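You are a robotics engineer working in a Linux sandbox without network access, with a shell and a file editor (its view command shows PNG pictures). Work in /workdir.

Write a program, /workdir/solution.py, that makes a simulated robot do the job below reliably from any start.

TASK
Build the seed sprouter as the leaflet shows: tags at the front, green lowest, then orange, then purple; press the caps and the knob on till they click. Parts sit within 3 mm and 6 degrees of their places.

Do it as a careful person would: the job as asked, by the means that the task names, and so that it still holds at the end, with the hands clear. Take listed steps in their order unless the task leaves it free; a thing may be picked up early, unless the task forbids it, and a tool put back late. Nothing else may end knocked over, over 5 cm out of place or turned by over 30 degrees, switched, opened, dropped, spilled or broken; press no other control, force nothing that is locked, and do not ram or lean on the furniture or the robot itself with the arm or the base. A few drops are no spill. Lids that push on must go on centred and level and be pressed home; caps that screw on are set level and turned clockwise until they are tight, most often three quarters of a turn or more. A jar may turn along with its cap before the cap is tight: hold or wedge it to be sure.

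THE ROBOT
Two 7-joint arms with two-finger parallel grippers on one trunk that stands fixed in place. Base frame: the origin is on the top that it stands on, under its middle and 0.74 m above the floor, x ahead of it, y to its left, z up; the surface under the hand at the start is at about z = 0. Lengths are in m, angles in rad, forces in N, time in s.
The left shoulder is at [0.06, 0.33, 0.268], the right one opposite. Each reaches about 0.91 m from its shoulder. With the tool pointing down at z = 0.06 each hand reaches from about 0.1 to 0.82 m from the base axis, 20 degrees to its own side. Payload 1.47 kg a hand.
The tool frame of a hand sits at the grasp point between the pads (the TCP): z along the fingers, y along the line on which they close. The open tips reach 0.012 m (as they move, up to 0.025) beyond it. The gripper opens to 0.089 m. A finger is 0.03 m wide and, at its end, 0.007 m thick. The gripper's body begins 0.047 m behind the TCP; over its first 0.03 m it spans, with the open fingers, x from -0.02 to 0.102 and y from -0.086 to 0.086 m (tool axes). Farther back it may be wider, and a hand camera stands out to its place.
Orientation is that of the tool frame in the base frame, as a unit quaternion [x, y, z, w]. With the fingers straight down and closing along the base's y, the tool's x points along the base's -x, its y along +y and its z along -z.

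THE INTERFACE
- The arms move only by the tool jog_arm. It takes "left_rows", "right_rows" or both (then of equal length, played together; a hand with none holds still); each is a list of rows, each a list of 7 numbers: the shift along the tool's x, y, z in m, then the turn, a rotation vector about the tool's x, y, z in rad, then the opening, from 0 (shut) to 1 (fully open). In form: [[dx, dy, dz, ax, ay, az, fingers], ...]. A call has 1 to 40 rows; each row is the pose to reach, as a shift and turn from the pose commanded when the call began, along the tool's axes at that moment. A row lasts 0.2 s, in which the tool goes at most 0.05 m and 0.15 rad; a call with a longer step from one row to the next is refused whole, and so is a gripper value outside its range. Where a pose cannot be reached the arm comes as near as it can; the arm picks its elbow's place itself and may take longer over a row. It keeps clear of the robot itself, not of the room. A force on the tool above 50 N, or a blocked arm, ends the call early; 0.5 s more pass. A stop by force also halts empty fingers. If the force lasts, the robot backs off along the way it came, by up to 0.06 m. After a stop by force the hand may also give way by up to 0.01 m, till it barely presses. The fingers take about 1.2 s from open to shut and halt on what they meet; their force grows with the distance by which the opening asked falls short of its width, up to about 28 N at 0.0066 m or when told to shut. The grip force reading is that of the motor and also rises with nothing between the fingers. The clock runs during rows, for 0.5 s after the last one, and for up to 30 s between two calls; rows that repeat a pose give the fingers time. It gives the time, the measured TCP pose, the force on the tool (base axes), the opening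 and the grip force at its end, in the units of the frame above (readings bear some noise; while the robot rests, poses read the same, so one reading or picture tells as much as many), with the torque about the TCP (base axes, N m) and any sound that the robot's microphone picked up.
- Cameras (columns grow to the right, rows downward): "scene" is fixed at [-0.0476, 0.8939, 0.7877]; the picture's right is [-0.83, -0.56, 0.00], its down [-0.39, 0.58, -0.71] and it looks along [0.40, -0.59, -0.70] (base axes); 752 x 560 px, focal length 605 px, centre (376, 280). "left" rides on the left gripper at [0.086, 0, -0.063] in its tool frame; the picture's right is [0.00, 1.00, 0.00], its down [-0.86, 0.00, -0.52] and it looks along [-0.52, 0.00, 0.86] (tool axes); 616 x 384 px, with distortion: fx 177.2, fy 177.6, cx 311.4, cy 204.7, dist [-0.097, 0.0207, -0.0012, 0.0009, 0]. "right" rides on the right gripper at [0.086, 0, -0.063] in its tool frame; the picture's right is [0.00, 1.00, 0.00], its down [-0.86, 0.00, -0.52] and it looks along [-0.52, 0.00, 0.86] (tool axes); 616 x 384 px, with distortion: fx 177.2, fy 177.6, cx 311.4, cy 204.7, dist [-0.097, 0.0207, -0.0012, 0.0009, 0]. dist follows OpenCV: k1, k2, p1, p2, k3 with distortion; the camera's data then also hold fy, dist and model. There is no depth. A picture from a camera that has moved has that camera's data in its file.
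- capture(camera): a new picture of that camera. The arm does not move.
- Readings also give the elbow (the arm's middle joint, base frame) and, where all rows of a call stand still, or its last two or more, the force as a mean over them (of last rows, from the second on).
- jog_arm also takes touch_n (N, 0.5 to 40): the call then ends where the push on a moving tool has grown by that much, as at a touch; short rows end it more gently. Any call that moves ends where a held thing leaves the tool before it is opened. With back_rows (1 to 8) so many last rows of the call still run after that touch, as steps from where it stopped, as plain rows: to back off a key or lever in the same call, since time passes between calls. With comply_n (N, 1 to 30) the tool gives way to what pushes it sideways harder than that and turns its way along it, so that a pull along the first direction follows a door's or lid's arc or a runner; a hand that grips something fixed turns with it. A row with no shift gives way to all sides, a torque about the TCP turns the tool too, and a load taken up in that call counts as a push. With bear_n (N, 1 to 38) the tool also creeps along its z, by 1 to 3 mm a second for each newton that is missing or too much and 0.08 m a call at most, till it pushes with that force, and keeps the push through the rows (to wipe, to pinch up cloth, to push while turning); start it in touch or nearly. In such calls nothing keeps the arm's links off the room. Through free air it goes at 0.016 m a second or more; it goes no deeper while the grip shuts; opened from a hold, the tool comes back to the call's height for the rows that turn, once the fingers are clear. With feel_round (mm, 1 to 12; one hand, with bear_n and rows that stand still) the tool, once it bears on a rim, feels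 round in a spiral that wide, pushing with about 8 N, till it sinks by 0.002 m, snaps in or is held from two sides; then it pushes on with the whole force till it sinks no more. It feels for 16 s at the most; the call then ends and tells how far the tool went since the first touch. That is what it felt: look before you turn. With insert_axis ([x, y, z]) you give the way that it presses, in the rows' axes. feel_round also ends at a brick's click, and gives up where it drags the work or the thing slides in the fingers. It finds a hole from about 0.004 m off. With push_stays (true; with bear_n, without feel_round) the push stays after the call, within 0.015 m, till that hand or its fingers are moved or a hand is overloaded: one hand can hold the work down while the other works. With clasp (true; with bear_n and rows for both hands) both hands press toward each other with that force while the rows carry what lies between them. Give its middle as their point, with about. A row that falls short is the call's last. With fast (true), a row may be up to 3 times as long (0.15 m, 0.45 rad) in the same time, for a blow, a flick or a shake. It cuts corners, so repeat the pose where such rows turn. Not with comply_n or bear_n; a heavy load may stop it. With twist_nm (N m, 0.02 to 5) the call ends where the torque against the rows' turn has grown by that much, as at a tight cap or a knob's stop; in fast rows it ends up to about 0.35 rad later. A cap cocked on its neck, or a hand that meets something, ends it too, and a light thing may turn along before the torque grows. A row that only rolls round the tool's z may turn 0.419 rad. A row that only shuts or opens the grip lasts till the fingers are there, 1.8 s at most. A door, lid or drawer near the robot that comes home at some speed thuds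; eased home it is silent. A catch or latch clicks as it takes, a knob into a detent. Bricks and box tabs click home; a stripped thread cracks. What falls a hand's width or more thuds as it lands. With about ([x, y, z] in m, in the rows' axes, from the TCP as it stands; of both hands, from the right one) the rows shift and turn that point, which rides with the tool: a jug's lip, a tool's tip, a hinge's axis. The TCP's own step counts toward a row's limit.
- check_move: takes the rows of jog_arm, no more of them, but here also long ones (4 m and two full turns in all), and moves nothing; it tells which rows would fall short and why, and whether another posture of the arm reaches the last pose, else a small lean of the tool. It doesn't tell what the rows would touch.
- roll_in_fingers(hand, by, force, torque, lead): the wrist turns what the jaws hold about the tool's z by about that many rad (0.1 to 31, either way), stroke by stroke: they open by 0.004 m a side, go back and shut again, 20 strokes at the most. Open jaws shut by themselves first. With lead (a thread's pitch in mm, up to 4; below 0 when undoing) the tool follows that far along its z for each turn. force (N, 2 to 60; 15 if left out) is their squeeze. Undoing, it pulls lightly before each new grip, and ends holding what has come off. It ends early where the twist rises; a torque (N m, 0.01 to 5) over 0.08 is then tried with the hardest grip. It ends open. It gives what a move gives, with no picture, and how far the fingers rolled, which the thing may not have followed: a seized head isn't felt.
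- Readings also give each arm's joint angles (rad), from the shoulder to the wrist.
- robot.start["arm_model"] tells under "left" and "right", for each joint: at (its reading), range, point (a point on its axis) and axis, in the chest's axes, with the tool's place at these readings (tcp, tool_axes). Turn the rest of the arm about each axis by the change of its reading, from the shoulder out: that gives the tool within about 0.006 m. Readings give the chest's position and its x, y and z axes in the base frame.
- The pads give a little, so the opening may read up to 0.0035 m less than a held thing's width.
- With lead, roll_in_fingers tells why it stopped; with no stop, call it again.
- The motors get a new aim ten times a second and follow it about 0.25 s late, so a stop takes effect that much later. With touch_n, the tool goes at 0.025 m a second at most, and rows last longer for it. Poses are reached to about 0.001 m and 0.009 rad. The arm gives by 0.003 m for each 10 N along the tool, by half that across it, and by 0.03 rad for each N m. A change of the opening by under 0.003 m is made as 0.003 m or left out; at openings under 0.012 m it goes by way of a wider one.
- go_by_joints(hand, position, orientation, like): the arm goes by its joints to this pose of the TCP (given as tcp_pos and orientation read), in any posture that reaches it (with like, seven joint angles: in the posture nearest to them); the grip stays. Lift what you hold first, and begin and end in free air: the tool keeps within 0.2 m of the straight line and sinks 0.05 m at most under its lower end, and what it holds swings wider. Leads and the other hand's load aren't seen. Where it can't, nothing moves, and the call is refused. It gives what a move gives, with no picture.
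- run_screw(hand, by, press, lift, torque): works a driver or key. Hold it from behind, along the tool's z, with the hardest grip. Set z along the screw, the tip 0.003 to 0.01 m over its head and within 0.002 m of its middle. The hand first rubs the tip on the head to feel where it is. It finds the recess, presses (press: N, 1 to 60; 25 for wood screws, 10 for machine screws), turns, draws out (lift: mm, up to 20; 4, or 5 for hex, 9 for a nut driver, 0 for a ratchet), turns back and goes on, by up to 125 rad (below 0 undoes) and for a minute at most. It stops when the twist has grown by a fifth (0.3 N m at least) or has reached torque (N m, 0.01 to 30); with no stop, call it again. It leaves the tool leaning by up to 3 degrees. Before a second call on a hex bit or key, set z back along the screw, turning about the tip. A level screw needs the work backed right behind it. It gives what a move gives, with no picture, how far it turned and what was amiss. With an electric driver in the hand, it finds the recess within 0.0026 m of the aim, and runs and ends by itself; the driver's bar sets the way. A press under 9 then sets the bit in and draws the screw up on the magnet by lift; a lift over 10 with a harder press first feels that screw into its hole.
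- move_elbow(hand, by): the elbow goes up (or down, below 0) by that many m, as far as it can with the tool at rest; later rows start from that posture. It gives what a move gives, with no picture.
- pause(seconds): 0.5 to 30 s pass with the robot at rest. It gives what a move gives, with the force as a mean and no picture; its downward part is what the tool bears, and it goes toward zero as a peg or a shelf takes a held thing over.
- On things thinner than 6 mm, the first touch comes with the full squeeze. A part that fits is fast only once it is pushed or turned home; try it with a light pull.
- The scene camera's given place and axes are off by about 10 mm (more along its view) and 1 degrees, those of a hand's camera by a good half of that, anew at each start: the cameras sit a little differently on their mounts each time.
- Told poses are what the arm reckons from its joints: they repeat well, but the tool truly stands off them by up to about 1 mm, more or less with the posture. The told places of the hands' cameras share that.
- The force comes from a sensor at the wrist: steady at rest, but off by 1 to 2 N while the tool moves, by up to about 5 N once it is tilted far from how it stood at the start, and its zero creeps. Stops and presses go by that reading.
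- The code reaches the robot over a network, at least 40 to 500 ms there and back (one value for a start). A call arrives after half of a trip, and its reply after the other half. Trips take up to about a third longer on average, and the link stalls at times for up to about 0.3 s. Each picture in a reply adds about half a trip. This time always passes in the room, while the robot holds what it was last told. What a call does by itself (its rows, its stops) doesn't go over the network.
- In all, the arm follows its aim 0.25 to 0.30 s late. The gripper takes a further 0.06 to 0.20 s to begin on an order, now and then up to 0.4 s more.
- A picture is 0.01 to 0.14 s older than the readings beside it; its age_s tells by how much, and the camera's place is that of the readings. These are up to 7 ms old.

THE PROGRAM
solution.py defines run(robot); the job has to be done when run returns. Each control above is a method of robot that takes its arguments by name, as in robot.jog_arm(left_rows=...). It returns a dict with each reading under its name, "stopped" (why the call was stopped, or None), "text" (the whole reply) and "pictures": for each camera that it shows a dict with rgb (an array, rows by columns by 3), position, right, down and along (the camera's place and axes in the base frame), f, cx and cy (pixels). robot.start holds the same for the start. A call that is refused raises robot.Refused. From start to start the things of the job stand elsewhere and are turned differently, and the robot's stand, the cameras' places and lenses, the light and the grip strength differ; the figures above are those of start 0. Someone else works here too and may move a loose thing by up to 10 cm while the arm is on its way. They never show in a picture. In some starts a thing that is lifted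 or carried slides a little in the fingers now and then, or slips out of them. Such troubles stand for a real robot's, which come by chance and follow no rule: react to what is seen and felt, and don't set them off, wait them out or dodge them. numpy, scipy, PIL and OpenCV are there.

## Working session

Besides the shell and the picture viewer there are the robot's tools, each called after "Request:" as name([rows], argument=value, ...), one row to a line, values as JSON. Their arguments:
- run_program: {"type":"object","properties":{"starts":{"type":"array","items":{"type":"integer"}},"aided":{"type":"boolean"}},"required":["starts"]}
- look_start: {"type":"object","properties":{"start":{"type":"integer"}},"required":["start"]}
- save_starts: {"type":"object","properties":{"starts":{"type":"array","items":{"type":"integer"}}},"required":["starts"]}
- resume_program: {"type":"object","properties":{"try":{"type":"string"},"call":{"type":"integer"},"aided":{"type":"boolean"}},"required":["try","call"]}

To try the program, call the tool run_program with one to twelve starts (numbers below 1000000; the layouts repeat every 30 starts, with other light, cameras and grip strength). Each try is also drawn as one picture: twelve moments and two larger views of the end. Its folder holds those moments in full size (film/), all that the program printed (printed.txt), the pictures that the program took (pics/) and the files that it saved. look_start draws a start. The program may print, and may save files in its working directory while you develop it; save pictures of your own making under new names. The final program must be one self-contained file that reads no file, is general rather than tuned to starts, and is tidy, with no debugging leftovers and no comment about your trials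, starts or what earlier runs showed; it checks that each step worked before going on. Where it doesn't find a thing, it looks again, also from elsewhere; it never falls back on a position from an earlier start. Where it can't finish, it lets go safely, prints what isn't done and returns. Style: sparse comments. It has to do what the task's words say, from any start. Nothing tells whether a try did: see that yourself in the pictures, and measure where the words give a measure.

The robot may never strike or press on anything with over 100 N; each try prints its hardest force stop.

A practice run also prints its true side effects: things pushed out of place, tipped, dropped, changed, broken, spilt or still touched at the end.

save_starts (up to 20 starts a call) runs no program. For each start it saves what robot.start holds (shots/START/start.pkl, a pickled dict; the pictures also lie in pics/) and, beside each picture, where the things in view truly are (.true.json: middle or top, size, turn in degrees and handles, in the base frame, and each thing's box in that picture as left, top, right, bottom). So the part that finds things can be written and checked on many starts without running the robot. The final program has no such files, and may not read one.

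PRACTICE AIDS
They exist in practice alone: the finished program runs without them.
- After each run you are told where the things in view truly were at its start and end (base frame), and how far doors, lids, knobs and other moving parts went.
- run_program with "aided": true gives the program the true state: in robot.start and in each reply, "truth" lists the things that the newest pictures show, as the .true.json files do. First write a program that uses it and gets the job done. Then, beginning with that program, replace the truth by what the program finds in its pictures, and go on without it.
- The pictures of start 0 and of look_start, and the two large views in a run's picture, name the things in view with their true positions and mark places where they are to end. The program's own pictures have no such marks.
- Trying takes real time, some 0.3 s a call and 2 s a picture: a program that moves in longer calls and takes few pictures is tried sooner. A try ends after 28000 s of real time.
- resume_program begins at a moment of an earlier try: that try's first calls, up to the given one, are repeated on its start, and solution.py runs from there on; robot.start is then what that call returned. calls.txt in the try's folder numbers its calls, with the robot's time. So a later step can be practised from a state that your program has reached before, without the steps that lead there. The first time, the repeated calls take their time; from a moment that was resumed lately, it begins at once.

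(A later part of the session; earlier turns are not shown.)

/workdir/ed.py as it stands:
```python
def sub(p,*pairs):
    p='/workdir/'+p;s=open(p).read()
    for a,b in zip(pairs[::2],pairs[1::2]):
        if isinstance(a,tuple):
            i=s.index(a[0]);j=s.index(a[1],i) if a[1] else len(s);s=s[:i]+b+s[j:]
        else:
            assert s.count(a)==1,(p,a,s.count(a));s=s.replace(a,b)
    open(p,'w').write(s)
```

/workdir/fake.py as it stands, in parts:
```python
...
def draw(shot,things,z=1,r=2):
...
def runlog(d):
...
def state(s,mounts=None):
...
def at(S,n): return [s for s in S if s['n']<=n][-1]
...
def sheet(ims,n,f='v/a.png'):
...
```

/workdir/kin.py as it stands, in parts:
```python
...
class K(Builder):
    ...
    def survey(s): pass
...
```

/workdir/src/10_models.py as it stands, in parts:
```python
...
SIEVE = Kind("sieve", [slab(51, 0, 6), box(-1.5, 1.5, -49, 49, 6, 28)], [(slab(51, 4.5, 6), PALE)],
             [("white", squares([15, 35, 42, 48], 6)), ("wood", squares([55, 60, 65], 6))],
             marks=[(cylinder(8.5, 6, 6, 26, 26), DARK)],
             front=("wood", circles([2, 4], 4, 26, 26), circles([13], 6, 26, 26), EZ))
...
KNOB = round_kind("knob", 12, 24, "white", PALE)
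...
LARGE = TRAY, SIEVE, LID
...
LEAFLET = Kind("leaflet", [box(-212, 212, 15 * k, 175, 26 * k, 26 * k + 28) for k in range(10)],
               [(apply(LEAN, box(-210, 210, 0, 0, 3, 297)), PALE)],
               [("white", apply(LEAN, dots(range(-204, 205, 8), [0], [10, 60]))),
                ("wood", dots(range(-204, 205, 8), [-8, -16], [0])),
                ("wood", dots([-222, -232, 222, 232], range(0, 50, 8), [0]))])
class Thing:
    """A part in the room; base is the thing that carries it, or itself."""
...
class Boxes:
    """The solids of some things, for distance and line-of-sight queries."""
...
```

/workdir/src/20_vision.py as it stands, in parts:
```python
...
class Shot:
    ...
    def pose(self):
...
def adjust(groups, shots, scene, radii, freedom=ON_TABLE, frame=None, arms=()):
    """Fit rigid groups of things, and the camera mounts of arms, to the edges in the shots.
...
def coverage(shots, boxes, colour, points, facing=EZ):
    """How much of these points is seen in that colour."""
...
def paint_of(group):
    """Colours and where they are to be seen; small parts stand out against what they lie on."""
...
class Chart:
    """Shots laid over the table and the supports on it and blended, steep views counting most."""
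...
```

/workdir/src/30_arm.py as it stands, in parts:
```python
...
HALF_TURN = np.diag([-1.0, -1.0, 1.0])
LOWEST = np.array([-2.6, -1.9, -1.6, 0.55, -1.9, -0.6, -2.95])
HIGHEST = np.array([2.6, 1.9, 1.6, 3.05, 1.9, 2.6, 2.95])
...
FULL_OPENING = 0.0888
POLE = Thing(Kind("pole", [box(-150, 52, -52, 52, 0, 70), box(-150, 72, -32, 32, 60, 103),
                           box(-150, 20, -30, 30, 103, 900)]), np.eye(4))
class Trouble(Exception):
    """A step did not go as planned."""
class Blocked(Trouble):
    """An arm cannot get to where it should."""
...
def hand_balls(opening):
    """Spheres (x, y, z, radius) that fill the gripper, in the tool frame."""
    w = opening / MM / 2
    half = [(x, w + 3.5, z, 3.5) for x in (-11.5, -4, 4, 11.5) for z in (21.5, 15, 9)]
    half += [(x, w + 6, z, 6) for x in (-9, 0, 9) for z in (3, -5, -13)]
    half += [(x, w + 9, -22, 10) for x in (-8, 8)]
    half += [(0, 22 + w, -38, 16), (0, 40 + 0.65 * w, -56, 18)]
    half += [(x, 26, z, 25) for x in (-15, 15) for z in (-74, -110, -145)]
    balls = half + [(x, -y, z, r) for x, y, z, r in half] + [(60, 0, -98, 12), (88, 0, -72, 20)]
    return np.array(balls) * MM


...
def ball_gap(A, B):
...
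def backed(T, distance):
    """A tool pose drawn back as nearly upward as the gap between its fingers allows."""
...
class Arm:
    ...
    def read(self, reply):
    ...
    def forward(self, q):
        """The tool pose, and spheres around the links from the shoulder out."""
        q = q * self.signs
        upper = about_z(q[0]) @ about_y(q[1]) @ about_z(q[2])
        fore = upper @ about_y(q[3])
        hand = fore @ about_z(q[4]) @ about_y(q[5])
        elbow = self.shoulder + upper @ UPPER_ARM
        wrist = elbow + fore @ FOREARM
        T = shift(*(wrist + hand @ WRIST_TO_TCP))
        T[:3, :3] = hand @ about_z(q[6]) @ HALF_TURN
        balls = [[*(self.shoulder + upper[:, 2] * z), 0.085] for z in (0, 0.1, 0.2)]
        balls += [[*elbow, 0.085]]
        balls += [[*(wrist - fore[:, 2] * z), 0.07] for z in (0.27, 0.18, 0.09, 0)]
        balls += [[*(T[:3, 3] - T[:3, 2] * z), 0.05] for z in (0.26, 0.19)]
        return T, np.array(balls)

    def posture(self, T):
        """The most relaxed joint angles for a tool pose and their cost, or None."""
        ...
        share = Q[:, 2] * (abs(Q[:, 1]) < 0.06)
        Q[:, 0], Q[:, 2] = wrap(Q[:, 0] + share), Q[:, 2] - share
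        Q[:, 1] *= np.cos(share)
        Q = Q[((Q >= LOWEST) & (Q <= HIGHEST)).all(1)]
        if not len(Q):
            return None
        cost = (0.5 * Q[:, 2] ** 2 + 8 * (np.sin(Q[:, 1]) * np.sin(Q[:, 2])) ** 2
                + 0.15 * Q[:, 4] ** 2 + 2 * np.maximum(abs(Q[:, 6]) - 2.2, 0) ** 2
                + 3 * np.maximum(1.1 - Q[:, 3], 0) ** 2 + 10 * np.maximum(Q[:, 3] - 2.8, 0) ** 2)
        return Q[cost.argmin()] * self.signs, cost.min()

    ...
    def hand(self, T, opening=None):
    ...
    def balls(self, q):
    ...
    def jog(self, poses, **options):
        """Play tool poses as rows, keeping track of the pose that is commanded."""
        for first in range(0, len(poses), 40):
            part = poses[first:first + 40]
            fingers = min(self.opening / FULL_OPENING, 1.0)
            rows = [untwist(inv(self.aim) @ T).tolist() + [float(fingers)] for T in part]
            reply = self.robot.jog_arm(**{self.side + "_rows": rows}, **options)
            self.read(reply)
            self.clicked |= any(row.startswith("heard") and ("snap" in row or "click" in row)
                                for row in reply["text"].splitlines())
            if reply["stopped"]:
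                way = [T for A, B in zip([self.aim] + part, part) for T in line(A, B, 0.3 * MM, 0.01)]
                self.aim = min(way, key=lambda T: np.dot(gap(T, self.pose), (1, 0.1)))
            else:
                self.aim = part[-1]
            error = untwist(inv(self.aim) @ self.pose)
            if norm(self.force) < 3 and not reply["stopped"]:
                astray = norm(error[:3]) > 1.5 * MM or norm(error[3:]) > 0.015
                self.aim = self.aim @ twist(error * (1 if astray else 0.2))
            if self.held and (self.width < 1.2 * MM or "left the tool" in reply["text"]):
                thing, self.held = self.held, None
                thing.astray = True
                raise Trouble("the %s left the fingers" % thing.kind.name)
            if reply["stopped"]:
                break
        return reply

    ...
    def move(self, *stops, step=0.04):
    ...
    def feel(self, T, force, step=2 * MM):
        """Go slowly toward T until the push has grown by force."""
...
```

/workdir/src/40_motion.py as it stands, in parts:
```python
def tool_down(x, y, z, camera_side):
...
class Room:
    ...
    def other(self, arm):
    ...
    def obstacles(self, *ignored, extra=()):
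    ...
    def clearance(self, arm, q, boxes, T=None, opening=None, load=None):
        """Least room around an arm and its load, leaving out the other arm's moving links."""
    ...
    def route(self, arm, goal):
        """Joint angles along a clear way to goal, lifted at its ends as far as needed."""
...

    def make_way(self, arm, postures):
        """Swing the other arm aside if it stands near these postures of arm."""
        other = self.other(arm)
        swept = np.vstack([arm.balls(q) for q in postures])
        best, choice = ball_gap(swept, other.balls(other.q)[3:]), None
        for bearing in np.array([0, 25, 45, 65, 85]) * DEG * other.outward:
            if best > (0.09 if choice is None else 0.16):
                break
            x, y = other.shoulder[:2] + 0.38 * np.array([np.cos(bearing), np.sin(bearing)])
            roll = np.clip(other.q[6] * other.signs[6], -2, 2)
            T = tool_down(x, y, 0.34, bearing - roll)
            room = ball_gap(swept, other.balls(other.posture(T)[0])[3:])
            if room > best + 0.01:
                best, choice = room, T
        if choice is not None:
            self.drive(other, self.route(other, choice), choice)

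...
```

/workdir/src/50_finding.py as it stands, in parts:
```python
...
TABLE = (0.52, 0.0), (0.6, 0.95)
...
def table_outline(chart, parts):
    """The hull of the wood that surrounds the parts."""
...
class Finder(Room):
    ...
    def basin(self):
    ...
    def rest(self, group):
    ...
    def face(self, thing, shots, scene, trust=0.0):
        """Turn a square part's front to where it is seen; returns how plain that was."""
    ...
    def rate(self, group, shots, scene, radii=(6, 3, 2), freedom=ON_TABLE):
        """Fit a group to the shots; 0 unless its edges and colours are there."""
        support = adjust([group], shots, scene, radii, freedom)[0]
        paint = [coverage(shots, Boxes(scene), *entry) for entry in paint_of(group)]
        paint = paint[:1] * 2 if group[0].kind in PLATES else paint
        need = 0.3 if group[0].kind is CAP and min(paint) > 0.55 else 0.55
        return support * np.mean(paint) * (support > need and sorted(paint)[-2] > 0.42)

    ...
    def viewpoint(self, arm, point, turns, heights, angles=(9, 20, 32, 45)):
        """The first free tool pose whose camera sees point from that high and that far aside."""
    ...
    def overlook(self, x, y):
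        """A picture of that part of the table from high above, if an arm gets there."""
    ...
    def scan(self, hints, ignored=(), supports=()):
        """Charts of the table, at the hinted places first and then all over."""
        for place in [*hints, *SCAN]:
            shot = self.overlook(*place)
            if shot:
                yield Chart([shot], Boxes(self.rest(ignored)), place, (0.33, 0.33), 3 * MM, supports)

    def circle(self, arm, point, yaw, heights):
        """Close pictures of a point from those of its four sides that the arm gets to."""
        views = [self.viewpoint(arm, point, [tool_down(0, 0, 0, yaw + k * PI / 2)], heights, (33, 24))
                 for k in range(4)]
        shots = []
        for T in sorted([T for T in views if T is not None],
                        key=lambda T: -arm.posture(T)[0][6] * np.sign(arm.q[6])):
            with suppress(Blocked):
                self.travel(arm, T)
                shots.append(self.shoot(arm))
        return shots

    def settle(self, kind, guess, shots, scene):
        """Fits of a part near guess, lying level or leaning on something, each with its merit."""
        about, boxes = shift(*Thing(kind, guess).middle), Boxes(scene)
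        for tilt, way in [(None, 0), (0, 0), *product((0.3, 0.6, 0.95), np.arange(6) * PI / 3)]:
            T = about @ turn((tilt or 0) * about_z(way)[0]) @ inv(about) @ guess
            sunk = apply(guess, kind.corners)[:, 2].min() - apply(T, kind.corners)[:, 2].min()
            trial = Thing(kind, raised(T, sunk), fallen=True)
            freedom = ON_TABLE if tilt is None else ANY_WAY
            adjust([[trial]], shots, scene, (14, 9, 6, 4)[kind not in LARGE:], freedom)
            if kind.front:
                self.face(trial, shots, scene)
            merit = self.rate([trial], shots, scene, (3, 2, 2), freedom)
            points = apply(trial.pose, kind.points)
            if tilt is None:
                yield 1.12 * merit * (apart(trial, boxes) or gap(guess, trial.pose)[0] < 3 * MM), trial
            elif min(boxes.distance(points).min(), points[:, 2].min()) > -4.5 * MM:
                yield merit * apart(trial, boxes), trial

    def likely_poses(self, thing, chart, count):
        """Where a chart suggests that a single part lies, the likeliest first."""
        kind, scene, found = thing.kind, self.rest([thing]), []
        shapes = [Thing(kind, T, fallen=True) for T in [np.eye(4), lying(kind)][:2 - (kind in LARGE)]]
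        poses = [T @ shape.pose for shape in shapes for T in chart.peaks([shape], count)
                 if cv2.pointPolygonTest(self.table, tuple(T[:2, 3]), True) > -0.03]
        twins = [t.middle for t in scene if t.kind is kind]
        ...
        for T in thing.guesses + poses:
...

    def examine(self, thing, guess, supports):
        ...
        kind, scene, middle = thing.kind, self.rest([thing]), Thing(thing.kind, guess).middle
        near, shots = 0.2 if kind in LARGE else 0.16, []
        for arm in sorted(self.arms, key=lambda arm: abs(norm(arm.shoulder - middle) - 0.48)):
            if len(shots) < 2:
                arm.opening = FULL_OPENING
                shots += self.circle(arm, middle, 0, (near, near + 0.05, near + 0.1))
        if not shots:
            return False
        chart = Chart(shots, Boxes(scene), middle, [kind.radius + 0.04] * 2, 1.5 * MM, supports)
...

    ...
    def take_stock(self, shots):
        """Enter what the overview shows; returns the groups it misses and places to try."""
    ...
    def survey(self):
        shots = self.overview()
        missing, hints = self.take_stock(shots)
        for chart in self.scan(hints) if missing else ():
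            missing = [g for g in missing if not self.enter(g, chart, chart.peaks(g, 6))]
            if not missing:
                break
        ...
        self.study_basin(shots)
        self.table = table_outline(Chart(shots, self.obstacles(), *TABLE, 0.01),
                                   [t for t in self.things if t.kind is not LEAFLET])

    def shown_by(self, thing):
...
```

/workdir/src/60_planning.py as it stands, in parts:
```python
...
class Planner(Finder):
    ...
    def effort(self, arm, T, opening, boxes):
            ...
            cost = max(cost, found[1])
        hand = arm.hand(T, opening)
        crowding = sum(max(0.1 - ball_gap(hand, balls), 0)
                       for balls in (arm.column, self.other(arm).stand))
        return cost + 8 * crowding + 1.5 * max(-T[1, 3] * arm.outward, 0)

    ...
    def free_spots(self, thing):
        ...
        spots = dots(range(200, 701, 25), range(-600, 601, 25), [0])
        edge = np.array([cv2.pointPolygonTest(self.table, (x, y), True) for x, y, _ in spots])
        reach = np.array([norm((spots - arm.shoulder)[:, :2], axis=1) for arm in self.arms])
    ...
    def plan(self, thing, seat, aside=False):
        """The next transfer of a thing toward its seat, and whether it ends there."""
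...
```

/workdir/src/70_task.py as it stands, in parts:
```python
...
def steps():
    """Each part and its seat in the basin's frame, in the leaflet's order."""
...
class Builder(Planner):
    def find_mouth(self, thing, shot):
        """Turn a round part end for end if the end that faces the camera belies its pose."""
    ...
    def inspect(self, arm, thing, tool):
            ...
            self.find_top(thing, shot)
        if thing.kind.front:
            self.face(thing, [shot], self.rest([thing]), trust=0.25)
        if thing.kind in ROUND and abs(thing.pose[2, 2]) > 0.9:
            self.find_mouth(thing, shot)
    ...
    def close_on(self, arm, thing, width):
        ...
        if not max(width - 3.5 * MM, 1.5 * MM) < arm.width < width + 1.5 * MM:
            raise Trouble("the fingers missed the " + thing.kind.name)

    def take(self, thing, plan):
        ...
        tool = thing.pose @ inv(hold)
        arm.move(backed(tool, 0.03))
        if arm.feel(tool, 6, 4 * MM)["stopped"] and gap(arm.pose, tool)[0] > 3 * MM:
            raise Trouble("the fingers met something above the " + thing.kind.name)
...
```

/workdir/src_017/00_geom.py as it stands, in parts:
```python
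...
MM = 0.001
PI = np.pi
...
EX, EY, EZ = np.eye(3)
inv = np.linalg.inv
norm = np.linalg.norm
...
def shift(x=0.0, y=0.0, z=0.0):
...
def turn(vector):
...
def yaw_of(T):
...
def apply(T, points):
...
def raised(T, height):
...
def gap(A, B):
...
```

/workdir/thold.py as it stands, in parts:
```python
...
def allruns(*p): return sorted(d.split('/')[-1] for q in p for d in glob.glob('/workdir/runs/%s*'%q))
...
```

View /workdir/v/a.png

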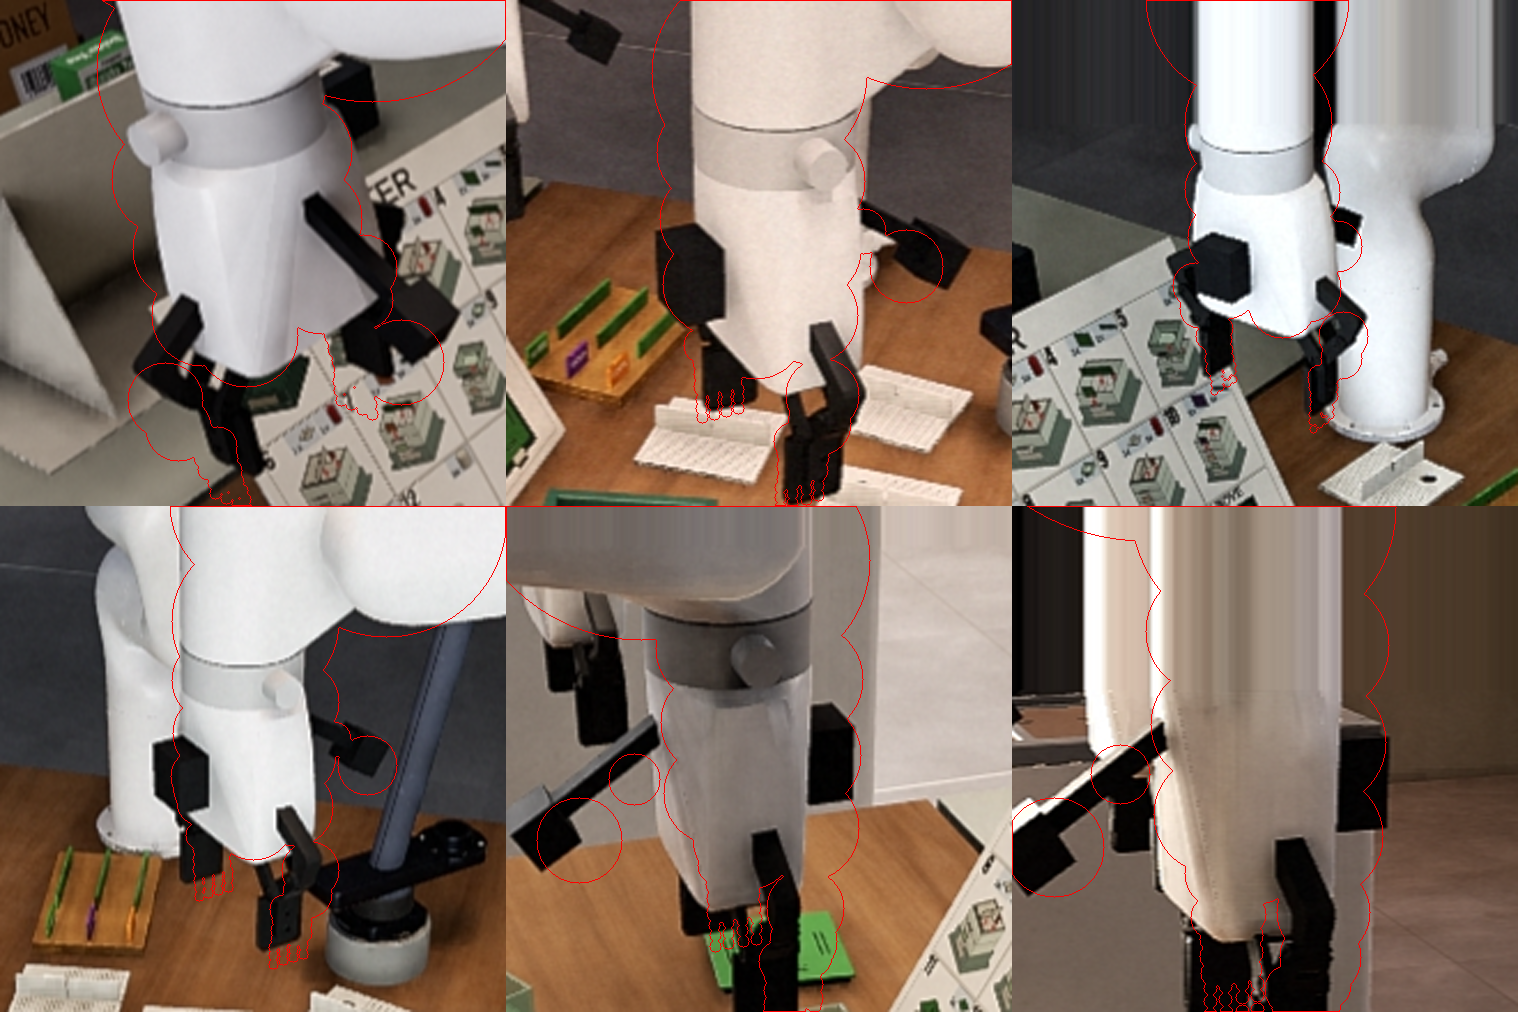

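```bash
cd /workdir && cat > t9.py <<'E'
from thold import *
np.set_printoptions(precision=2)
S=runlog('022_start20');ims=[]
for n in (542,554):
    W,sh=state(at(S,n));t=[t for t in W.things if t.kind is KNOB][0];t.fallen=True
    sup=adjust([[t]],[sh],W.rest([t]),(7,4,2,2));print(n,sup,[(c,coverage([sh],Boxes(W.rest([t])),c,p)) for c,p in paint_of([t])])
    ims.append(draw(sh,[t],1))
S=runlog('022_start9')
for n in (600,602):
    W,sh=state(at(S,n));a=sh.arm;print(n,a.side,a.q,a.posture(a.pose),a.pose[:3].round(3).tolist());ims.append(draw(sh,[],1))
t=[t for t in W.things if t.kind is KNOB][0];t.fallen=True
W.rate([t],[sh],W.rest([t]));W.find_mouth(t,sh)
p,last=W.plan(t,W.basin.pose@dict(steps())[KNOB]);tool=t.pose@inv(p.hold)
a.opening=FULL_OPENING
T=W.viewpoint(p.arm,t.middle,[tool_down(0,0,0,yaw_of(tool))],(.15,.17,.2))
way=W.route(p.arm,T);print(p.cost,len(way))
for q in way[:6]+way[6::4]: print(q,a.forward(q)[0][:3,3]*1000)
sheet(ims,2)
E
python3 t9.py
```

```text
542 [np.float64(0.9393939393939394)] [('white', np.float64(0.40275982662615323)), ('not white', np.float64(0.958962961654055))]
554 [np.float64(0.9393939393939394)] [('white', np.float64(0.3358391312543937)), ('not white', np.float64(0.9525563602854629))]
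600 left [ 0.99 -0.23  0.03  2.7   0.01  0.67 -1.09] (array([ 1.04, -0.24, -0.02,  2.7 , -0.01,  0.67, -1.08]), np.float64(0.00045676266558244673)) [[-0.502, -0.865, -0.0, 0.236], [-0.865, 0.502, -0.002, 0.046], [0.002, -0.001, -1.0, 0.1]]
602 left [ 1.57  0.02 -0.08  2.66  2.06 -0.18  1.47] (array([ 1.18, -0.07, -0.27,  2.81, -1.53, -0.04, -1.75]), np.float64(0.391537094208208)) [[-0.451, 0.872, 0.191, 0.194], [0.801, 0.49, -0.344, 0.01], [-0.394, -0.002, -0.919, 0.057]]
mouth 0.18579178 False 0.15452275627129147
1.5081364392455714 28
[ 0.56 -0.37 -0.42  2.08 -0.15  1.41  2.04] [440.65 314.28 332.19]
[ 0.57 -0.37 -0.41  2.1  -0.15  1.38  1.92] [440.37 298.91 323.77]
[ 0.59 -0.37 -0.39  2.13 -0.14  1.35  1.81] [439.31 283.71 315.26]
[ 0.6  -0.36 -0.37  2.15 -0.13  1.32  1.69] [437.47 268.73 306.67]
[ 0.62 -0.36 -0.36  2.18 -0.13  1.3   1.57] [434.88 254.02 298.  ]
[ 0.63 -0.36 -0.34  2.2  -0.12  1.27  1.46] [431.55 239.62 289.26]
[ 0.65 -0.35 -0.32  2.23 -0.12  1.24  1.34] [427.51 225.56 280.46]
[ 0.71 -0.34 -0.26  2.32 -0.09  1.14  0.88] [404.73 173.53 244.88]
[ 0.77 -0.32 -0.19  2.42 -0.07  1.03  0.41] [372.79 129.76 209.11]
[ 0.84 -0.31 -0.13  2.52 -0.04  0.92 -0.05] [333.96  95.9  173.77]
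[ 0.9  -0.3  -0.06  2.62 -0.02  0.81 -0.52] [290.74  72.98 139.47]
[ 0.96 -0.28  0.01  2.72  0.    0.7  -0.98] [245.79  61.41 106.83]
```

```bash
cd /workdir && cat kin.py mklay.py; cat > tq.py <<'E'
from thold import *
np.set_printoptions(precision=2)
Q=[]
for r in allruns('017','022'):
    for s in runlog(r):
        q=s['arms'][s['side']=='right'][0];Q.append(q)
        if q[5]<.25 or abs(q[4])>1.3: print(r,s['n'],q)
Q=np.array(Q);print(len(Q),Q.min(0),Q.max(0))
E
python3 tq.py
```

```text
from fake import *
import traceback
import os;FLIP=float(os.environ.get('FLIP',0))
L=pickle.load(open('layouts.pkl','rb'))
def jog(self,poses,**o):
    T=poses[-1];f=self.posture(T)
    if f is None: raise Blocked('unreachable row %s'%T[:3,3])
    self.q=f[0];self.pose=self.aim=T;self.width=self.opening or W.lastwidth;W.rows+=len(poses)+3
    if self.held: self.held.pose=T@self.hold
    self.clicked=True
    return {'stopped':None,'text':''}
Arm.jog=jog
class K(Builder):
    rows=0
    def note(s,*a):
        if a[0] in('TROUBLE','STOPPED'): s.out.append('[%s]'%a[1])
        if a[0]=='plan': s.out.append('%s%s:%s%.1f%s'%(a[1][:3],'' if a[4] else '*',a[2][0],a[3],'(%.0fs)'%(time.time()-s.t) if time.time()-s.t>4 else ''))
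    def plan(s,*a): s.t=time.time();p=Builder.plan(s,*a);s.lastwidth=p[0].width;return p
    def shoot(s,*a): return None
    def rate(s,*a): return 1
    def face(s,*a,**k): return 1
    def check_hold(s,*a): pass
    def looks_seated(s,*a): return True
    def lower(s,arm,T): arm.jog([T])
    def find_top(s,*a): pass
    def refine(s,*a): return True
    def push_home(s,*a): return 0
    def press(s,*a): return True
    def find_mouth(s,c,sh):
        if (not c.checked and not upright(c.pose) and rng.random()<.5) or (upright(c.pose) and rng.random()<FLIP): c.pose=reversed_pose(c.kind,c.pose)
        c.checked=True
    def survey(s): pass
    def drive(s,arm,way,goal):
        o=s.other(arm);g=min(ball_gap(arm.balls(q),o.balls(o.q)) for q in way)
        if g<.02:
            q=min(way,key=lambda q:ball_gap(arm.balls(q),o.balls(o.q)));A,B=arm.balls(q),o.balls(o.q);D=norm(A[:,None,:3]-B[None,:,:3],axis=2)-A[:,None,3]-B[None,:,3]
            s.out.append('[ARMS %.3f %s %s %s]'%(g,np.array(np.unravel_index(D.argmin(),D.shape)),arm.forward(q)[0][:3,3].round(2),o.pose[:3,3].round(2)))
        s.rows+=len(way);arm.jog([goal])
for s in [int(a) for a in sys.argv[1:]] or sorted(L):
    rng=np.random.default_rng(s);W=K(Fake(s));W.out=[];th,W.table=L[s%30]
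    W.things=[Thing(KINDS[n],p) for n,p,b in th]
    for t,(n,p,b) in zip(W.things,th):
        if n=='cap': t.pose=y_down(CAP,p)
        if b!=n: t.base=next(x for x in W.things if x.kind.name==b)
    try:
        for a in W.arms: a.jog([tool_down(.44,.33*a.outward,.34,0)])
        W.build()
    except Trouble as e:
        W.out.append('FAIL %s @%s'%(e,[f.name for f in traceback.extract_tb(e.__traceback__)][2:]))
        tb=e.__traceback__
        while tb.tb_next: tb=tb.tb_next
        V=tb.tb_frame.f_locals
    print(s,'%.0fs'%(W.rows*.2),*W.out,flush=True)
from fake import *
import os
L=pickle.load(open('layouts.pkl','rb')) if os.path.exists('layouts.pkl') else {}
for s in (0,29,15,19,4,9):
    if s in L: continue
    W=Finder(Fake(s));shots=mkshots(W,pickle.load(open(glob.glob(f'runs/00[89]_start{s}/survey.pkl')[0],'rb')))
    W.take_stock(shots);L[s]=([(t.kind.name,t.pose,t.base.kind.name) for t in W.things],table_outline(Chart(shots,W.obstacles(),*TABLE,.01)))
for d in sorted(glob.glob('runs/*/shots.pkl')):
    s=int(d.split('start')[1].split('/')[0])%30
    S=[x for x in pickle.load(open(d,'rb')) if x.get('table') is not None]
    if S and s not in L: L[s]=(S[0]['things'],S[0]['table'])
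pickle.dump(L,open('layouts.pkl','wb'));print(sorted(L))
017_start16 45 [1.2  0.08 0.09 2.62 1.36 0.17 1.39]
017_start8 103 [-0.02  0.2  -0.6   2.59  1.66  1.05 -2.68]
022_start15 76 [0.78 0.45 0.54 2.22 0.39 0.25 1.94]
022_start18 472 [ 0.07 -0.13 -0.29  2.97  1.64  0.92 -2.78]
022_start19 49 [ 0.28  0.3   0.49  2.35 -0.15  0.19 -0.18]
022_start20 46 [ 1.21 -0.12 -0.86  2.74 -2.67 -0.08 -0.78]
022_start29 77 [ 0.3   0.17 -0.02  2.51 -1.24  0.18 -1.52]
022_start29 90 [ 0.5   0.07 -0.34  2.64 -1.45  0.1  -1.42]
022_start4 95 [-0.09  0.29 -0.08  2.41  1.37  1.07 -2.64]
022_start9 68 [0.96 0.39 0.51 2.21 1.09 0.19 1.45]
022_start9 125 [ 1.08  0.36  0.1   2.27 -0.99  0.16 -1.95]
022_start9 602 [ 1.57  0.02 -0.08  2.66  2.06 -0.18  1.47]
1731 [-1.42 -1.17 -1.57  0.61 -2.67 -0.18 -2.99] [1.82 1.17 1.34 3.05 2.06 1.82 3.07]
```

```bash
cd /workdir && sed -i 's/^for s in (0,29,15,19,4,9):/for s in ():/' mklay.py && python3 mklay.py && python3 - <<'E'
from ed import sub
sub('src/30_arm.py',
'LOWEST = np.array([-2.6, -1.9, -1.6, 0.55, -1.9, -0.6, -2.95])','LOWEST = np.array([-2.6, -1.9, -1.6, 0.55, -1.9, 0.12, -2.95])',
'''    half += [(x, 26, z, 25) for x in (-15, 15) for z in (-74, -110, -145)]
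''','''    half += [(x, 26, z, 25) for x in (-15, 15) for z in (-74, -110, -145)]
    half += [(-48, 14, z, 16) for z in (-110, -132)]
''',
'''        balls += [[*(T[:3, 3] - T[:3, 2] * z), 0.05] for z in (0.26, 0.19)]''','''        balls += [[*(T[:3, 3] - T[:3, 2] * z), 0.055] for z in (0.26, 0.19)]''',
'''10 * np.maximum(Q[:, 3] - 2.8, 0) ** 2)''','''10 * np.maximum(Q[:, 3] - 2.8, 0) ** 2
                + 8 * np.maximum(0.45 - Q[:, 5], 0) ** 2)''',
'''            reply = self.robot.jog_arm(**{self.side + "_rows": rows}, **options)
''','''            try:
                reply = self.robot.jog_arm(**{self.side + "_rows": rows}, **options)
            except self.robot.Refused as refusal:
                raise Blocked("the %s arm fell behind" % self.side) from refusal
''')
sub('src/50_finding.py',('    def face(','    def rate('),'''    def face(self, thing, shots, scene):
        """Turn a square part's front to where it is seen; returns whether that was plain."""
        colour, on, beside, facing = thing.kind.front
        poses, seen = [thing.pose @ turn(EZ * k * PI / 2) for k in range(4)], []
        for T in poses:
            boxes = Boxes(scene + [Thing(thing.kind, T)] * (thing.kind is not SIEVE))
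            there, around = (coverage(shots, boxes, colour, apply(T, points), T[:3, :3] @ facing)
                             for points in (on, beside))
            seen.append(there * (1 - around))
        thing.pose = poses[np.argmax(seen)]
        return max(seen) - sorted(seen)[-2] > 0.4

''',
'''(support > need and sorted(paint)[-2] > 0.42)''','''(support > need and sorted(paint)[-2] > (0.25 if support > 0.85 else 0.42))''')
sub('src/70_task.py','''        if thing.kind.front:
            self.face(thing, [shot], self.rest([thing]), trust=0.25)
''','''        if thing.kind.front and not self.face(thing, [shot], self.rest([thing])):
            self.face(thing, [shot] + self.all_round(thing.kind, thing.middle), self.rest([thing]))
''','''            raise Trouble("the fingers missed''','''            thing.fallen = True
            raise Trouble("the fingers missed''',
'''        arm.move(backed(tool, 0.03))
        if arm.feel(tool, 6''','''        arm.move(backed(tool, 0.042))
        if arm.feel(tool, 6''')
E
grep -n "circle" src/*.py
```

```text
[0, 1, 2, 3, 4, 5, 6, 7, 8, 9, 10, 11, 12, 13, 14, 15, 16, 17, 18, 19, 20, 29]
src/10_models.py:26:def circles(radii, z, x=0.0, y=0.0):
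src/10_models.py:88:             front=("wood", circles([2, 4], 4, 26, 26), circles([13], 6, 26, 26), EZ))
src/50_finding.py:146:    def circle(self, arm, point, yaw, heights):
src/50_finding.py:199:                shots += self.circle(arm, middle, 0, (near, near + 0.05, near + 0.1))
src/50_finding.py:279:                 for shot in self.circle(arm, basin.middle, yaw_of(basin.pose), (0.19, 0.24, 0.3))]
src/70_task.py:30:        centre, rim = (sample(shot.image, shot.project(apply(thing.pose, circles([r], z / MM))[None]))
```

```bash
cd /workdir && python3 - <<'E'
from ed import sub
sub('src/50_finding.py','''    def settle(self''','''    def all_round(self, kind, middle):
        """Close pictures of a part from the handier arm and, if those are few, from the other."""
        near, shots = 0.2 if kind in LARGE else 0.16, []
        for arm in sorted(self.arms, key=lambda arm: abs(norm(arm.shoulder - middle) - 0.48)):
            if len(shots) < 2:
                arm.opening = FULL_OPENING
                shots += self.circle(arm, middle, 0, (near, near + 0.05, near + 0.1))
        return shots

    def settle(self''',('''        near, shots = 0.2 if kind in LARGE else 0.16, []
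        for arm in sorted(self.arms, key=lambda arm: abs(norm(arm.shoulder - middle) - 0.48)):
            if len(shots) < 2:
                arm.opening = FULL_OPENING
                shots += self.circle(arm, middle, 0, (near, near + 0.05, near + 0.1))
        if not''','''        if not shots:
            return False'''),'''        shots = self.all_round(kind, middle)
''',
('''        views = [self.viewpoint(arm, point, [tool_down(0, 0, 0, yaw + k''','''        shots = []
        for T in sorted('''),'''        sides = [tool_down(0, 0, 0, yaw + k * PI / 2) for k in range(4)]
        outward = np.cross(point - arm.shoulder, EZ)
        views = [self.viewpoint(arm, point, [T, turn(0.5 * outward) @ T], heights, (33, 24))
                 for T in sides]
''')
E
sed -i "s/traced('face'.*/traced('face',lambda s,r,t,sh,*a:(t.kind.name,r,len(sh)) if t in s.things and (t.kind is BASIN or not r or len(sh)>1) else None)/" dev_log.py
(python3 kin.py 0 1 2 3 4 5 6 7 8 9 10 > k1.txt & python3 kin.py 11 12 13 14 15 16 17 18 19 20 29 > k2.txt; wait); cat k1.txt k2.txt | grep -v "is built" | sed -E 's/ [a-z]{3}:[lr][01]\.[0-9]//g' | cut -c1-420
```

```text
0 628s cap*:r1.7 cap*:r0.6 cap*:l1.8 cap*:r0.7(5s) cap*:r0.9
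1 654s kno*:l0.2 cap*:l1.1(7s) cap*:l0.8 cap*:l1.1(5s) cap*:l1.1 cap*:l0.9(6s) cap*:l0.6
2 594s cap*:l2.1 cap*:l1.3(8s) cap*:l0.5 cap*:r2.0
3 659s cap*:r1.1(9s) cap*:r1.1 cap*:r1.1(10s) cap*:r1.7 cap*:l0.9(9s) cap*:l1.5
4 621s kno*:r0.4 cap*:l1.4 cap*:r1.0(6s) cap*:r0.9 cap*:l1.4(7s) cap*:l1.0
5 636s cap*:l1.8(7s) cap*:l0.9 cap*:l2.0(7s) cap*:l0.7 cap*:l0.7(10s) cap*:l0.5
6 625s cap*:r1.2(5s) cap*:r1.1 cap*:r0.9(4s) cap*:r1.0 cap*:l0.8 cap*:l1.5
7 592s kno*:r0.3 cap*:l1.9 cap*:l1.2(5s) cap*:l1.2 cap*:l1.6
8 620s cap*:r1.6 cap*:r1.1(9s) cap*:r1.2 cap*:l2.5(10s) cap*:l1.9
9 691s cap*:l4.9(10s) cap*:r1.0 cap*:r0.8(4s) cap*:r0.7 cap*:r1.0(7s) cap*:r0.6
10 550s cap*:r2.3(7s) cap*:r1.1 cap*:l1.4 cap*:l2.5
11 679s kno*:l2.1 cap*:r1.3 cap*:r0.8 cap*:r1.7 cap*:r0.5 cap*:l1.4(11s) cap*:r1.5
Stopped: the sieve is nowhere to be seen. Not done: sieve, cap, purple tag, divider, lid, knob.
12 550s cap*:r1.2(9s) cap*:r1.1 cap*:r1.0(7s) cap*:r1.3 cap*:r1.8(9s) cap*:r1.0 [no clear way for the left arm] [the sieve is nowhere to be seen]
13 638s cap*:r2.3(6s) cap*:r1.1 cap*:l1.1(5s) cap*:r0.9 cap*:l2.4(6s) cap*:r0.9
14 625s kno*:r1.7 cap*:l1.8 cap*:r1.3(8s) cap*:r1.4 cap*:l0.7(7s) cap*:l0.9
15 619s cap*:l1.6 cap*:l1.1 cap*:l3.2(6s) cap*:l1.1 cap*:l1.2 cap*:l0.9
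16 608s cap*:r1.2(7s) cap*:r1.3 cap*:l1.4(9s) cap*:l1.4 cap*:r2.3(5s) cap*:r0.6
17 558s kno*:r2.4 cap*:r1.6 cap*:l1.8(11s) cap*:l1.4 cap*:r1.3
18 616s cap*:l1.4(7s) cap*:l0.8 cap*:l1.0(5s) cap*:l1.4 cap*:l0.9 cap*:l0.8 sie:r3.2
19 648s cap*:l1.5(15s) cap*:l0.5 cap*:l3.0(14s) cap*:l1.6 cap*:l1.6(10s) cap*:l1.1 div:r2.8 [no clear way for the right arm] div:l3.1 div:r2.8 div:r2.7
20 673s kno*:r0.1 cap*:r1.4(11s) cap*:r0.9 cap*:r0.9(9s) cap*:r1.3 cap*:r0.9(5s) cap*:r1.3
29 621s cap*:r1.5(7s) cap*:r1.0 cap*:l0.5(7s) cap*:l0.7 cap*:r1.6 sie:r3.8 lid:r2.7
```

```bash
cd /workdir && cat > kin2.py <<'E'
src=open('kin.py').read()
src=src.replace("    def survey(s): pass","""    def survey(s): pass
    def route(s,arm,goal):
        try: return Builder.route(s,arm,goal)
        except Blocked as e:
            end=arm.posture(goal)
            print('BLOCK',e,[f.name for f in traceback.extract_stack()][-5:-1],arm.held and arm.held.kind.name,arm.pose[:3,3],arm.pose[:3,2],arm.q,goal[:3,3],goal[:3,2],end)
            if end:
              for q in (arm.q,end[0]):
                T=arm.forward(q)[0]
                for dz in (0,.01,.03,.06,.1,.15,.2):
                    f=arm.posture(raised(T,dz))
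                    if f: print('   ',dz,f[0],'%.1f'%f[1],sorted([(round(s.clearance(arm,f[0],Boxes([t]),load=arm.load)*1000),t.kind.name) for t in s.things+[POLE] if t is not arm.held])[:3])
            raise""")
exec(src)
E
python3 kin2.py 12 19 | cut -c1-400
```

```text
BLOCK no clear way for the left arm ['transfer', 'insert', 'line_up', 'travel'] sieve [ 0.2831 -0.333   0.095 ] [ 0.  0. -1.] [ 1.2627  0.9975 -0.0338  0.913   0.0301  1.2315 -1.35  ] [ 0.3787 -0.0329  0.206 ] [ 0.  0. -1.] (array([ 0.8094,  0.0652,  0.0416,  2.029 , -0.0031,  1.0474, -2.1   ]), np.float64(0.000925843134511539))
    0 [ 1.2627  0.9975 -0.0338  0.913   0.0301  1.2315 -1.35  ] 0.1 [(17, 'basin'), (17, 'cap'), (17, 'cap')]
    0.01 [ 1.2629  0.9902 -0.0346  0.8974  0.0305  1.2544 -1.35  ] 0.1 [(21, 'basin'), (21, 'cap'), (21, 'cap')]
    0.03 [ 1.2631  0.9801 -0.0366  0.8583  0.0315  1.3036 -1.35  ] 0.2 [(17, 'basin'), (17, 'cap'), (17, 'cap')]
    0.06 [ 1.2631  0.9795 -0.0404  0.7739  0.0341  1.3886 -1.35  ] 0.3 [(7, 'basin'), (7, 'cap'), (7, 'cap')]
    0 [ 0.8094  0.0652  0.0416  2.029  -0.0031  1.0474 -2.1   ] 0.0 [(20, 'tray'), (55, 'tray'), (64, 'orange tag')]
    0.01 [ 0.8511  0.0556 -0.      2.0108 -0.0031  1.0751 -2.1   ] 0.0 [(30, 'tray'), (65, 'tray'), (74, 'orange tag')]
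    0.03 [ 0.8513  0.0393 -0.      1.9716 -0.0031  1.1307 -2.1   ] 0.0 [(50, 'tray'), (85, 'tray'), (93, 'orange tag')]
    0.06 [ 0.8515  0.0217 -0.      1.9056 -0.0031  1.2143 -2.1   ] 0.0 [(80, 'tray'), (115, 'tray'), (122, 'orange tag')]
    0.1 [ 0.8518  0.0112 -0.      1.8035 -0.003   1.3269 -2.1   ] 0.0 [(120, 'tray'), (155, 'tray'), (160, 'pole')]
    0.15 [ 0.8522  0.0199 -0.      1.6506 -0.003   1.471  -2.1   ] 0.0 [(159, 'pole'), (170, 'tray'), (205, 'tray')]
    0.2 [ 0.8528  0.0562 -0.      1.4623 -0.0031  1.6231 -2.1   ] 0.0 [(159, 'pole'), (220, 'tray'), (245, 'basin')]
BLOCK no clear way for the left arm ['clear_hands', 'unload', 'set_down', 'travel'] sieve [ 0.2831 -0.333   0.135 ] [ 0.  0. -1.] [ 1.2631  0.9776 -0.0377  0.8342  0.0322  1.3302 -1.35  ] [0.3   0.175 0.08 ] [-0.  0. -1.] (array([ 0.5624, -0.3533,  0.0125,  2.8766,  0.0074,  0.6183, -2.05  ]), np.float64(0.058893431485629866))
    0 [ 1.2631  0.9776 -0.0377  0.8342  0.0322  1.3302 -1.35  ] 0.2 [(13, 'basin'), (13, 'cap'), (13, 'cap')]
    0.01 [ 1.2631  0.9773 -0.0389  0.8063  0.033   1.3584 -1.35  ] 0.3 [(9, 'basin'), (9, 'cap'), (9, 'cap')]
    0.03 [ 1.263   0.985  -0.0421  0.7357  0.0355  1.4214 -1.35  ] 0.4 [(4, 'basin'), (4, 'cap'), (4, 'cap')]
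    0 [ 0.5624 -0.3533  0.0125  2.8766  0.0074  0.6183 -2.05  ] 0.1 [(45, 'basin'), (45, 'cap'), (45, 'cap')]
    0.01 [ 0.5627 -0.3885  0.0119  2.8667  0.0074  0.6633 -2.05  ] 0.0 [(55, 'basin'), (55, 'cap'), (55, 'cap')]
    0.03 [ 0.5632 -0.4519  0.0111  2.8429  0.0071  0.7506 -2.05  ] 0.0 [(75, 'basin'), (75, 'cap'), (75, 'cap')]
    0.06 [ 0.5635 -0.5299  0.0103  2.7978  0.0068  0.8737 -2.05  ] 0.0 [(97, 'tray'), (97, 'tray'), (100, 'tray')]
    0.1 [ 0.5635 -0.6042  0.0094  2.7223  0.0062  1.0235 -2.05  ] 0.0 [(97, 'tray'), (101, 'tray'), (116, 'tray')]
    0.15 [ 0.5633 -0.6564  0.0085  2.6077  0.0056  1.1903 -2.05  ] 0.0 [(106, 'tray'), (125, 'tray'), (141, 'basin')]
    0.2 [ 0.5629 -0.673   0.0079  2.4747  0.0051  1.3399 -2.05  ] 0.0 [(135, 'tray'), (139, 'basin'), (139, 'cap')]
Stopped: the sieve is nowhere to be seen. Not done: sieve, cap, purple tag, divider, lid, knob.
12 550s cap*:r1.2(13s) cap*:r1.1 cap*:r1.0(7s) cap*:r1.3 cap*:r1.8(11s) cap*:r1.0 tra:l0.0 sie:r0.0 cap:r0.0 gre:r0.0 div:r0.0 tra:l0.0 sie:l0.5 cap:r0.1 ora:r0.0 div:r0.0 tra:l0.1 sie:l0.9 [no clear way for the left arm] [the sieve is nowhere to be seen]
BLOCK no clear way for the right arm ['transfer', 'inspect', 'locate', 'travel'] None [ 0.4044 -0.4905  0.34  ] [ 0. -0. -1.] [-0.4363 -0.3334  0.      2.0556  0.      1.4194 -0.9   ] [ 0.0281 -0.1326  0.244 ] [ 0. -0. -1.] (array([ 1.7384, -1.0396, -0.005 ,  2.7493, -0.0044,  1.4318, -0.775 ]), np.float64(0.00016530497313561976))
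    0 [-0.4363 -0.3334  0.      2.0556  0.      1.4194 -0.9   ] 0.0 [(167, 'leaflet'), (195, 'pole'), (252, 'basin')]
    0.01 [-0.4363 -0.3305  0.      2.0245  0.      1.4476 -0.9   ] 0.0 [(171, 'leaflet'), (196, 'pole'), (255, 'basin')]
    0.03 [-0.4363 -0.322   0.      1.9596  0.      1.5039 -0.9   ] 0.0 [(179, 'leaflet'), (197, 'pole'), (261, 'basin')]
    0.06 [-0.4363 -0.3021  0.      1.8549  0.      1.5888 -0.9   ] 0.0 [(195, 'leaflet'), (199, 'pole'), (270, 'basin')]
    0.1 [-0.4363 -0.2618  0.      1.6991  0.      1.7043 -0.9   ] 0.0 [(205, 'pole'), (221, 'leaflet'), (278, 'basin')]
    0.15 [-0.4363 -0.1858  0.      1.4694  0.      1.858  -0.9   ] 0.0 [(216, 'pole'), (258, 'leaflet'), (277, 'basin')]
    0.2 [-0.4363 -0.0667  0.      1.1714  0.      2.0369 -0.9   ] 0.0 [(236, 'pole'), (265, 'basin'), (265, 'cap')]
    0 [ 1.7384 -1.0396 -0.005   2.7493 -0.0044  1.4318 -0.775 ] 0.0 [(31, 'pole'), (64, 'basin'), (64, 'cap')]
    0.01 [ 1.7385 -1.0351 -0.0049  2.7192 -0.0042  1.4576 -0.775 ] 0.0 [(31, 'pole'), (66, 'basin'), (66, 'cap')]
    0.03 [ 1.7386 -1.0232 -0.0047  2.6574 -0.004   1.5073 -0.775 ] 0.0 [(31, 'pole'), (70, 'basin'), (70, 'cap')]
    0.06 [ 1.7389 -0.9989 -0.0044  2.5616 -0.0037  1.5789 -0.775 ] 0.0 [(31, 'pole'), (77, 'basin'), (77, 'cap')]
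    0.1 [ 1.7392 -0.9565 -0.0041  2.4276 -0.0034  1.6705 -0.775 ] 0.0 [(31, 'pole'), (85, 'basin'), (85, 'cap')]
    0.15 [ 1.7395 -0.89   -0.0039  2.2489 -0.0031  1.7827 -0.775 ] 0.0 [(31, 'pole'), (104, 'basin'), (104, 'cap')]
    0.2 [ 1.74   -0.8095 -0.0038  2.0551 -0.0029  1.896  -0.775 ] 0.0 [(31, 'pole'), (134, 'basin'), (134, 'cap')]
The sprouter is built.
19 648s cap*:l1.5(13s) cap*:l0.5 cap*:l3.0(12s) cap*:l1.6 cap*:l1.6(9s) cap*:l1.1 tra:l0.0 sie:l0.0 cap:r0.4 gre:l0.4 div:r2.8 [no clear way for the right arm] div:l3.1 tra:l0.5 sie:r0.1 cap:l0.0 ora:l0.5 div:r2.8 tra:l0.0 sie:l1.5 cap:l0.2 pur:l0.5 div:r2.7 lid:l0.0 kno:l0.6
```

```bash
cd /workdir && python3 - <<'E'
from ed import sub
sub('src/40_motion.py',('    def route(','    def make_way('),'''    def waypoints(self, arm, goal, limit):
        """Postures to pass after the start and before the goal, the plainest choices first."""
        def above(T, z, pull, swing):
            inward = np.r_[(arm.shoulder - T[:3, 3])[:2], 0]
            T = shift(*np.cross(inward, EZ) * swing / norm(inward)) @ raised(T, max(z - T[2, 3], 0))
            for share in np.linspace(pull, 1, 6):
                found = arm.posture(shift(*inward * (1 - 0.4 / norm(inward)) * share) @ T)
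                if found and found[1] < limit:
                    return [found[0]]
            return []

        yield [], []
        for swing, pull, z in product((0, 0.1, -0.1), (0, 1), (0.14, 0.2, 0.26, 0.32, 0.38)):
            yield [above(T, z, pull, swing) if swing or pull or T[2, 3] < z else []
                   for T in (arm.pose, goal)]

    def route(self, arm, goal):
        """Joint angles along a clear way to goal."""
        end = arm.posture(goal)
        if end is None:
            raise Blocked("the %s arm cannot reach that far" % arm.side)
        boxes, load = self.obstacles(), arm.load
        rooms = np.array([self.clearance(arm, q, boxes, load=load) for q in (arm.q, end[0])])
        ends = np.array([arm.pose[:3, 3], goal[:3, 3]])

        def clear(q, margin):
            away = norm(arm.forward(q)[0][:3, 3] - ends, axis=1)
            need = min(margin, *(rooms - 4 * MM + 4 * margin * away))
            return self.clearance(arm, q, boxes, load=load) >= need

        rolls = None, 0.5, 1, 0
        for roll_at, margin in [*product(rolls, (0.03, 0.012)), *product(rolls, [0.005])]:
            for first, last in self.waypoints(arm, goal, end[1] + 1.5):
                out, back, way = [arm.q] + first, last + [end[0]], []
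                if roll_at is not None:
                    q = out[-1] + roll_at * (back[0] - out[-1])
                    out += [np.r_[q[:6], out[-1][6]], np.r_[q[:6], back[0][6]]]
                for a, b in zip(out + back, out[1:] + back):
                    length = gap(arm.forward(a)[0], arm.forward(b)[0])[0]
                    n = int(max(abs(b - a).max() / 0.12, length / 0.03)) + 1
                    way += list(np.linspace(a, b, n + 1)[1:])
                if all(clear(q, margin) for q in way):
                    return way
        raise Blocked("no clear way for the %s arm" % arm.side)

''')
sub('src/60_planning.py',('''        hand = arm.hand(T, opening)
        crowding''','''        return cost + 8'''),'''        gaps = (ball_gap(arm.hand(T, opening), arm.column),
                ball_gap(arm.balls(found[0]), self.other(arm).stand))
        crowding = sum(max(0.1 - g, 0) for g in gaps)
''')
E
python3 kin2.py 12 19 9 | cut -c1-400
```

```text
The sprouter is built.
12 624s cap*:r1.2(10s) cap*:r1.1 cap*:r1.0(7s) cap*:r1.3 cap*:r1.8(10s) cap*:r1.0 tra:l0.0 sie:r0.0 cap:r0.0 gre:r0.0 div:r0.0 tra:l0.0 sie:l0.7 cap:r0.1 ora:r0.0 div:r0.0 tra:l0.1 sie:l1.2 cap:l0.1 pur:r0.0 div:r0.0 lid:l0.1 kno:r0.2
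The sprouter is built.
19 657s cap*:l1.5(14s) cap*:l0.5 cap*:l3.0(13s) cap*:l1.6 cap*:l1.6(10s) cap*:l1.1 tra:l0.0 sie:l0.0 cap:r0.4 gre:l0.6 div:r2.8 tra:l0.5 sie:r0.1 cap:l0.0 ora:l0.6 div:r2.8 tra:l0.0 sie:l1.5 cap:l0.2 pur:l0.6 div:r2.7 lid:l0.0 kno:l0.6
The sprouter is built.
9 697s cap*:l4.9(10s) cap*:r1.0 cap*:r1.0(4s) cap*:r0.7 cap*:r1.2(6s) cap*:r0.6 tra:l0.0 sie:l0.0 cap:l0.1 gre:l0.1 div:l0.2 tra:l0.1 sie:l0.0 cap:r0.3 ora:l0.1 div:r0.3 tra:l0.0 sie:l0.5 cap:r0.4 pur:l0.1 div:r0.3 lid:l0.0 kno:r0.9
```

```bash
cd /workdir && python3 - <<'E'
from ed import sub
sub('src/50_finding.py','''        self.table = table_outline(Chart(shots, self.obstacles(), *TABLE, 0.01),
                                   [t for t in self.things if t.kind is not LEAFLET])
''','',
'''        missing, hints = self.take_stock(shots)
''','''        missing, hints = self.take_stock(shots)
        self.table = table_outline(Chart(shots, self.obstacles(), *TABLE, 0.01),
                                   [t for t in self.things if t.kind is not LEAFLET])
''',
'''            shot = self.overlook(*place)
''','''            shot = self.on_table(place) > -0.15 and self.overlook(*place)
''',
'''                 if cv2.pointPolygonTest(self.table, tuple(T[:2, 3]), True) > -0.03]''','''                 if self.on_table(T[:2, 3]) > -0.03]''',
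'''    def face(self''','''    def on_table(self, point):
        """How far a point lies inside the table's edge."""
        return cv2.pointPolygonTest(self.table, (float(point[0]), float(point[1])), True)

    def face(self''')
sub('src/60_planning.py','''        edge = np.array([cv2.pointPolygonTest(self.table, (x, y), True) for x, y, _ in spots])''','''        edge = np.array([self.on_table(spot) for spot in spots])''')
E
./build.sh dev_log.py
```

```text
(no output)
```

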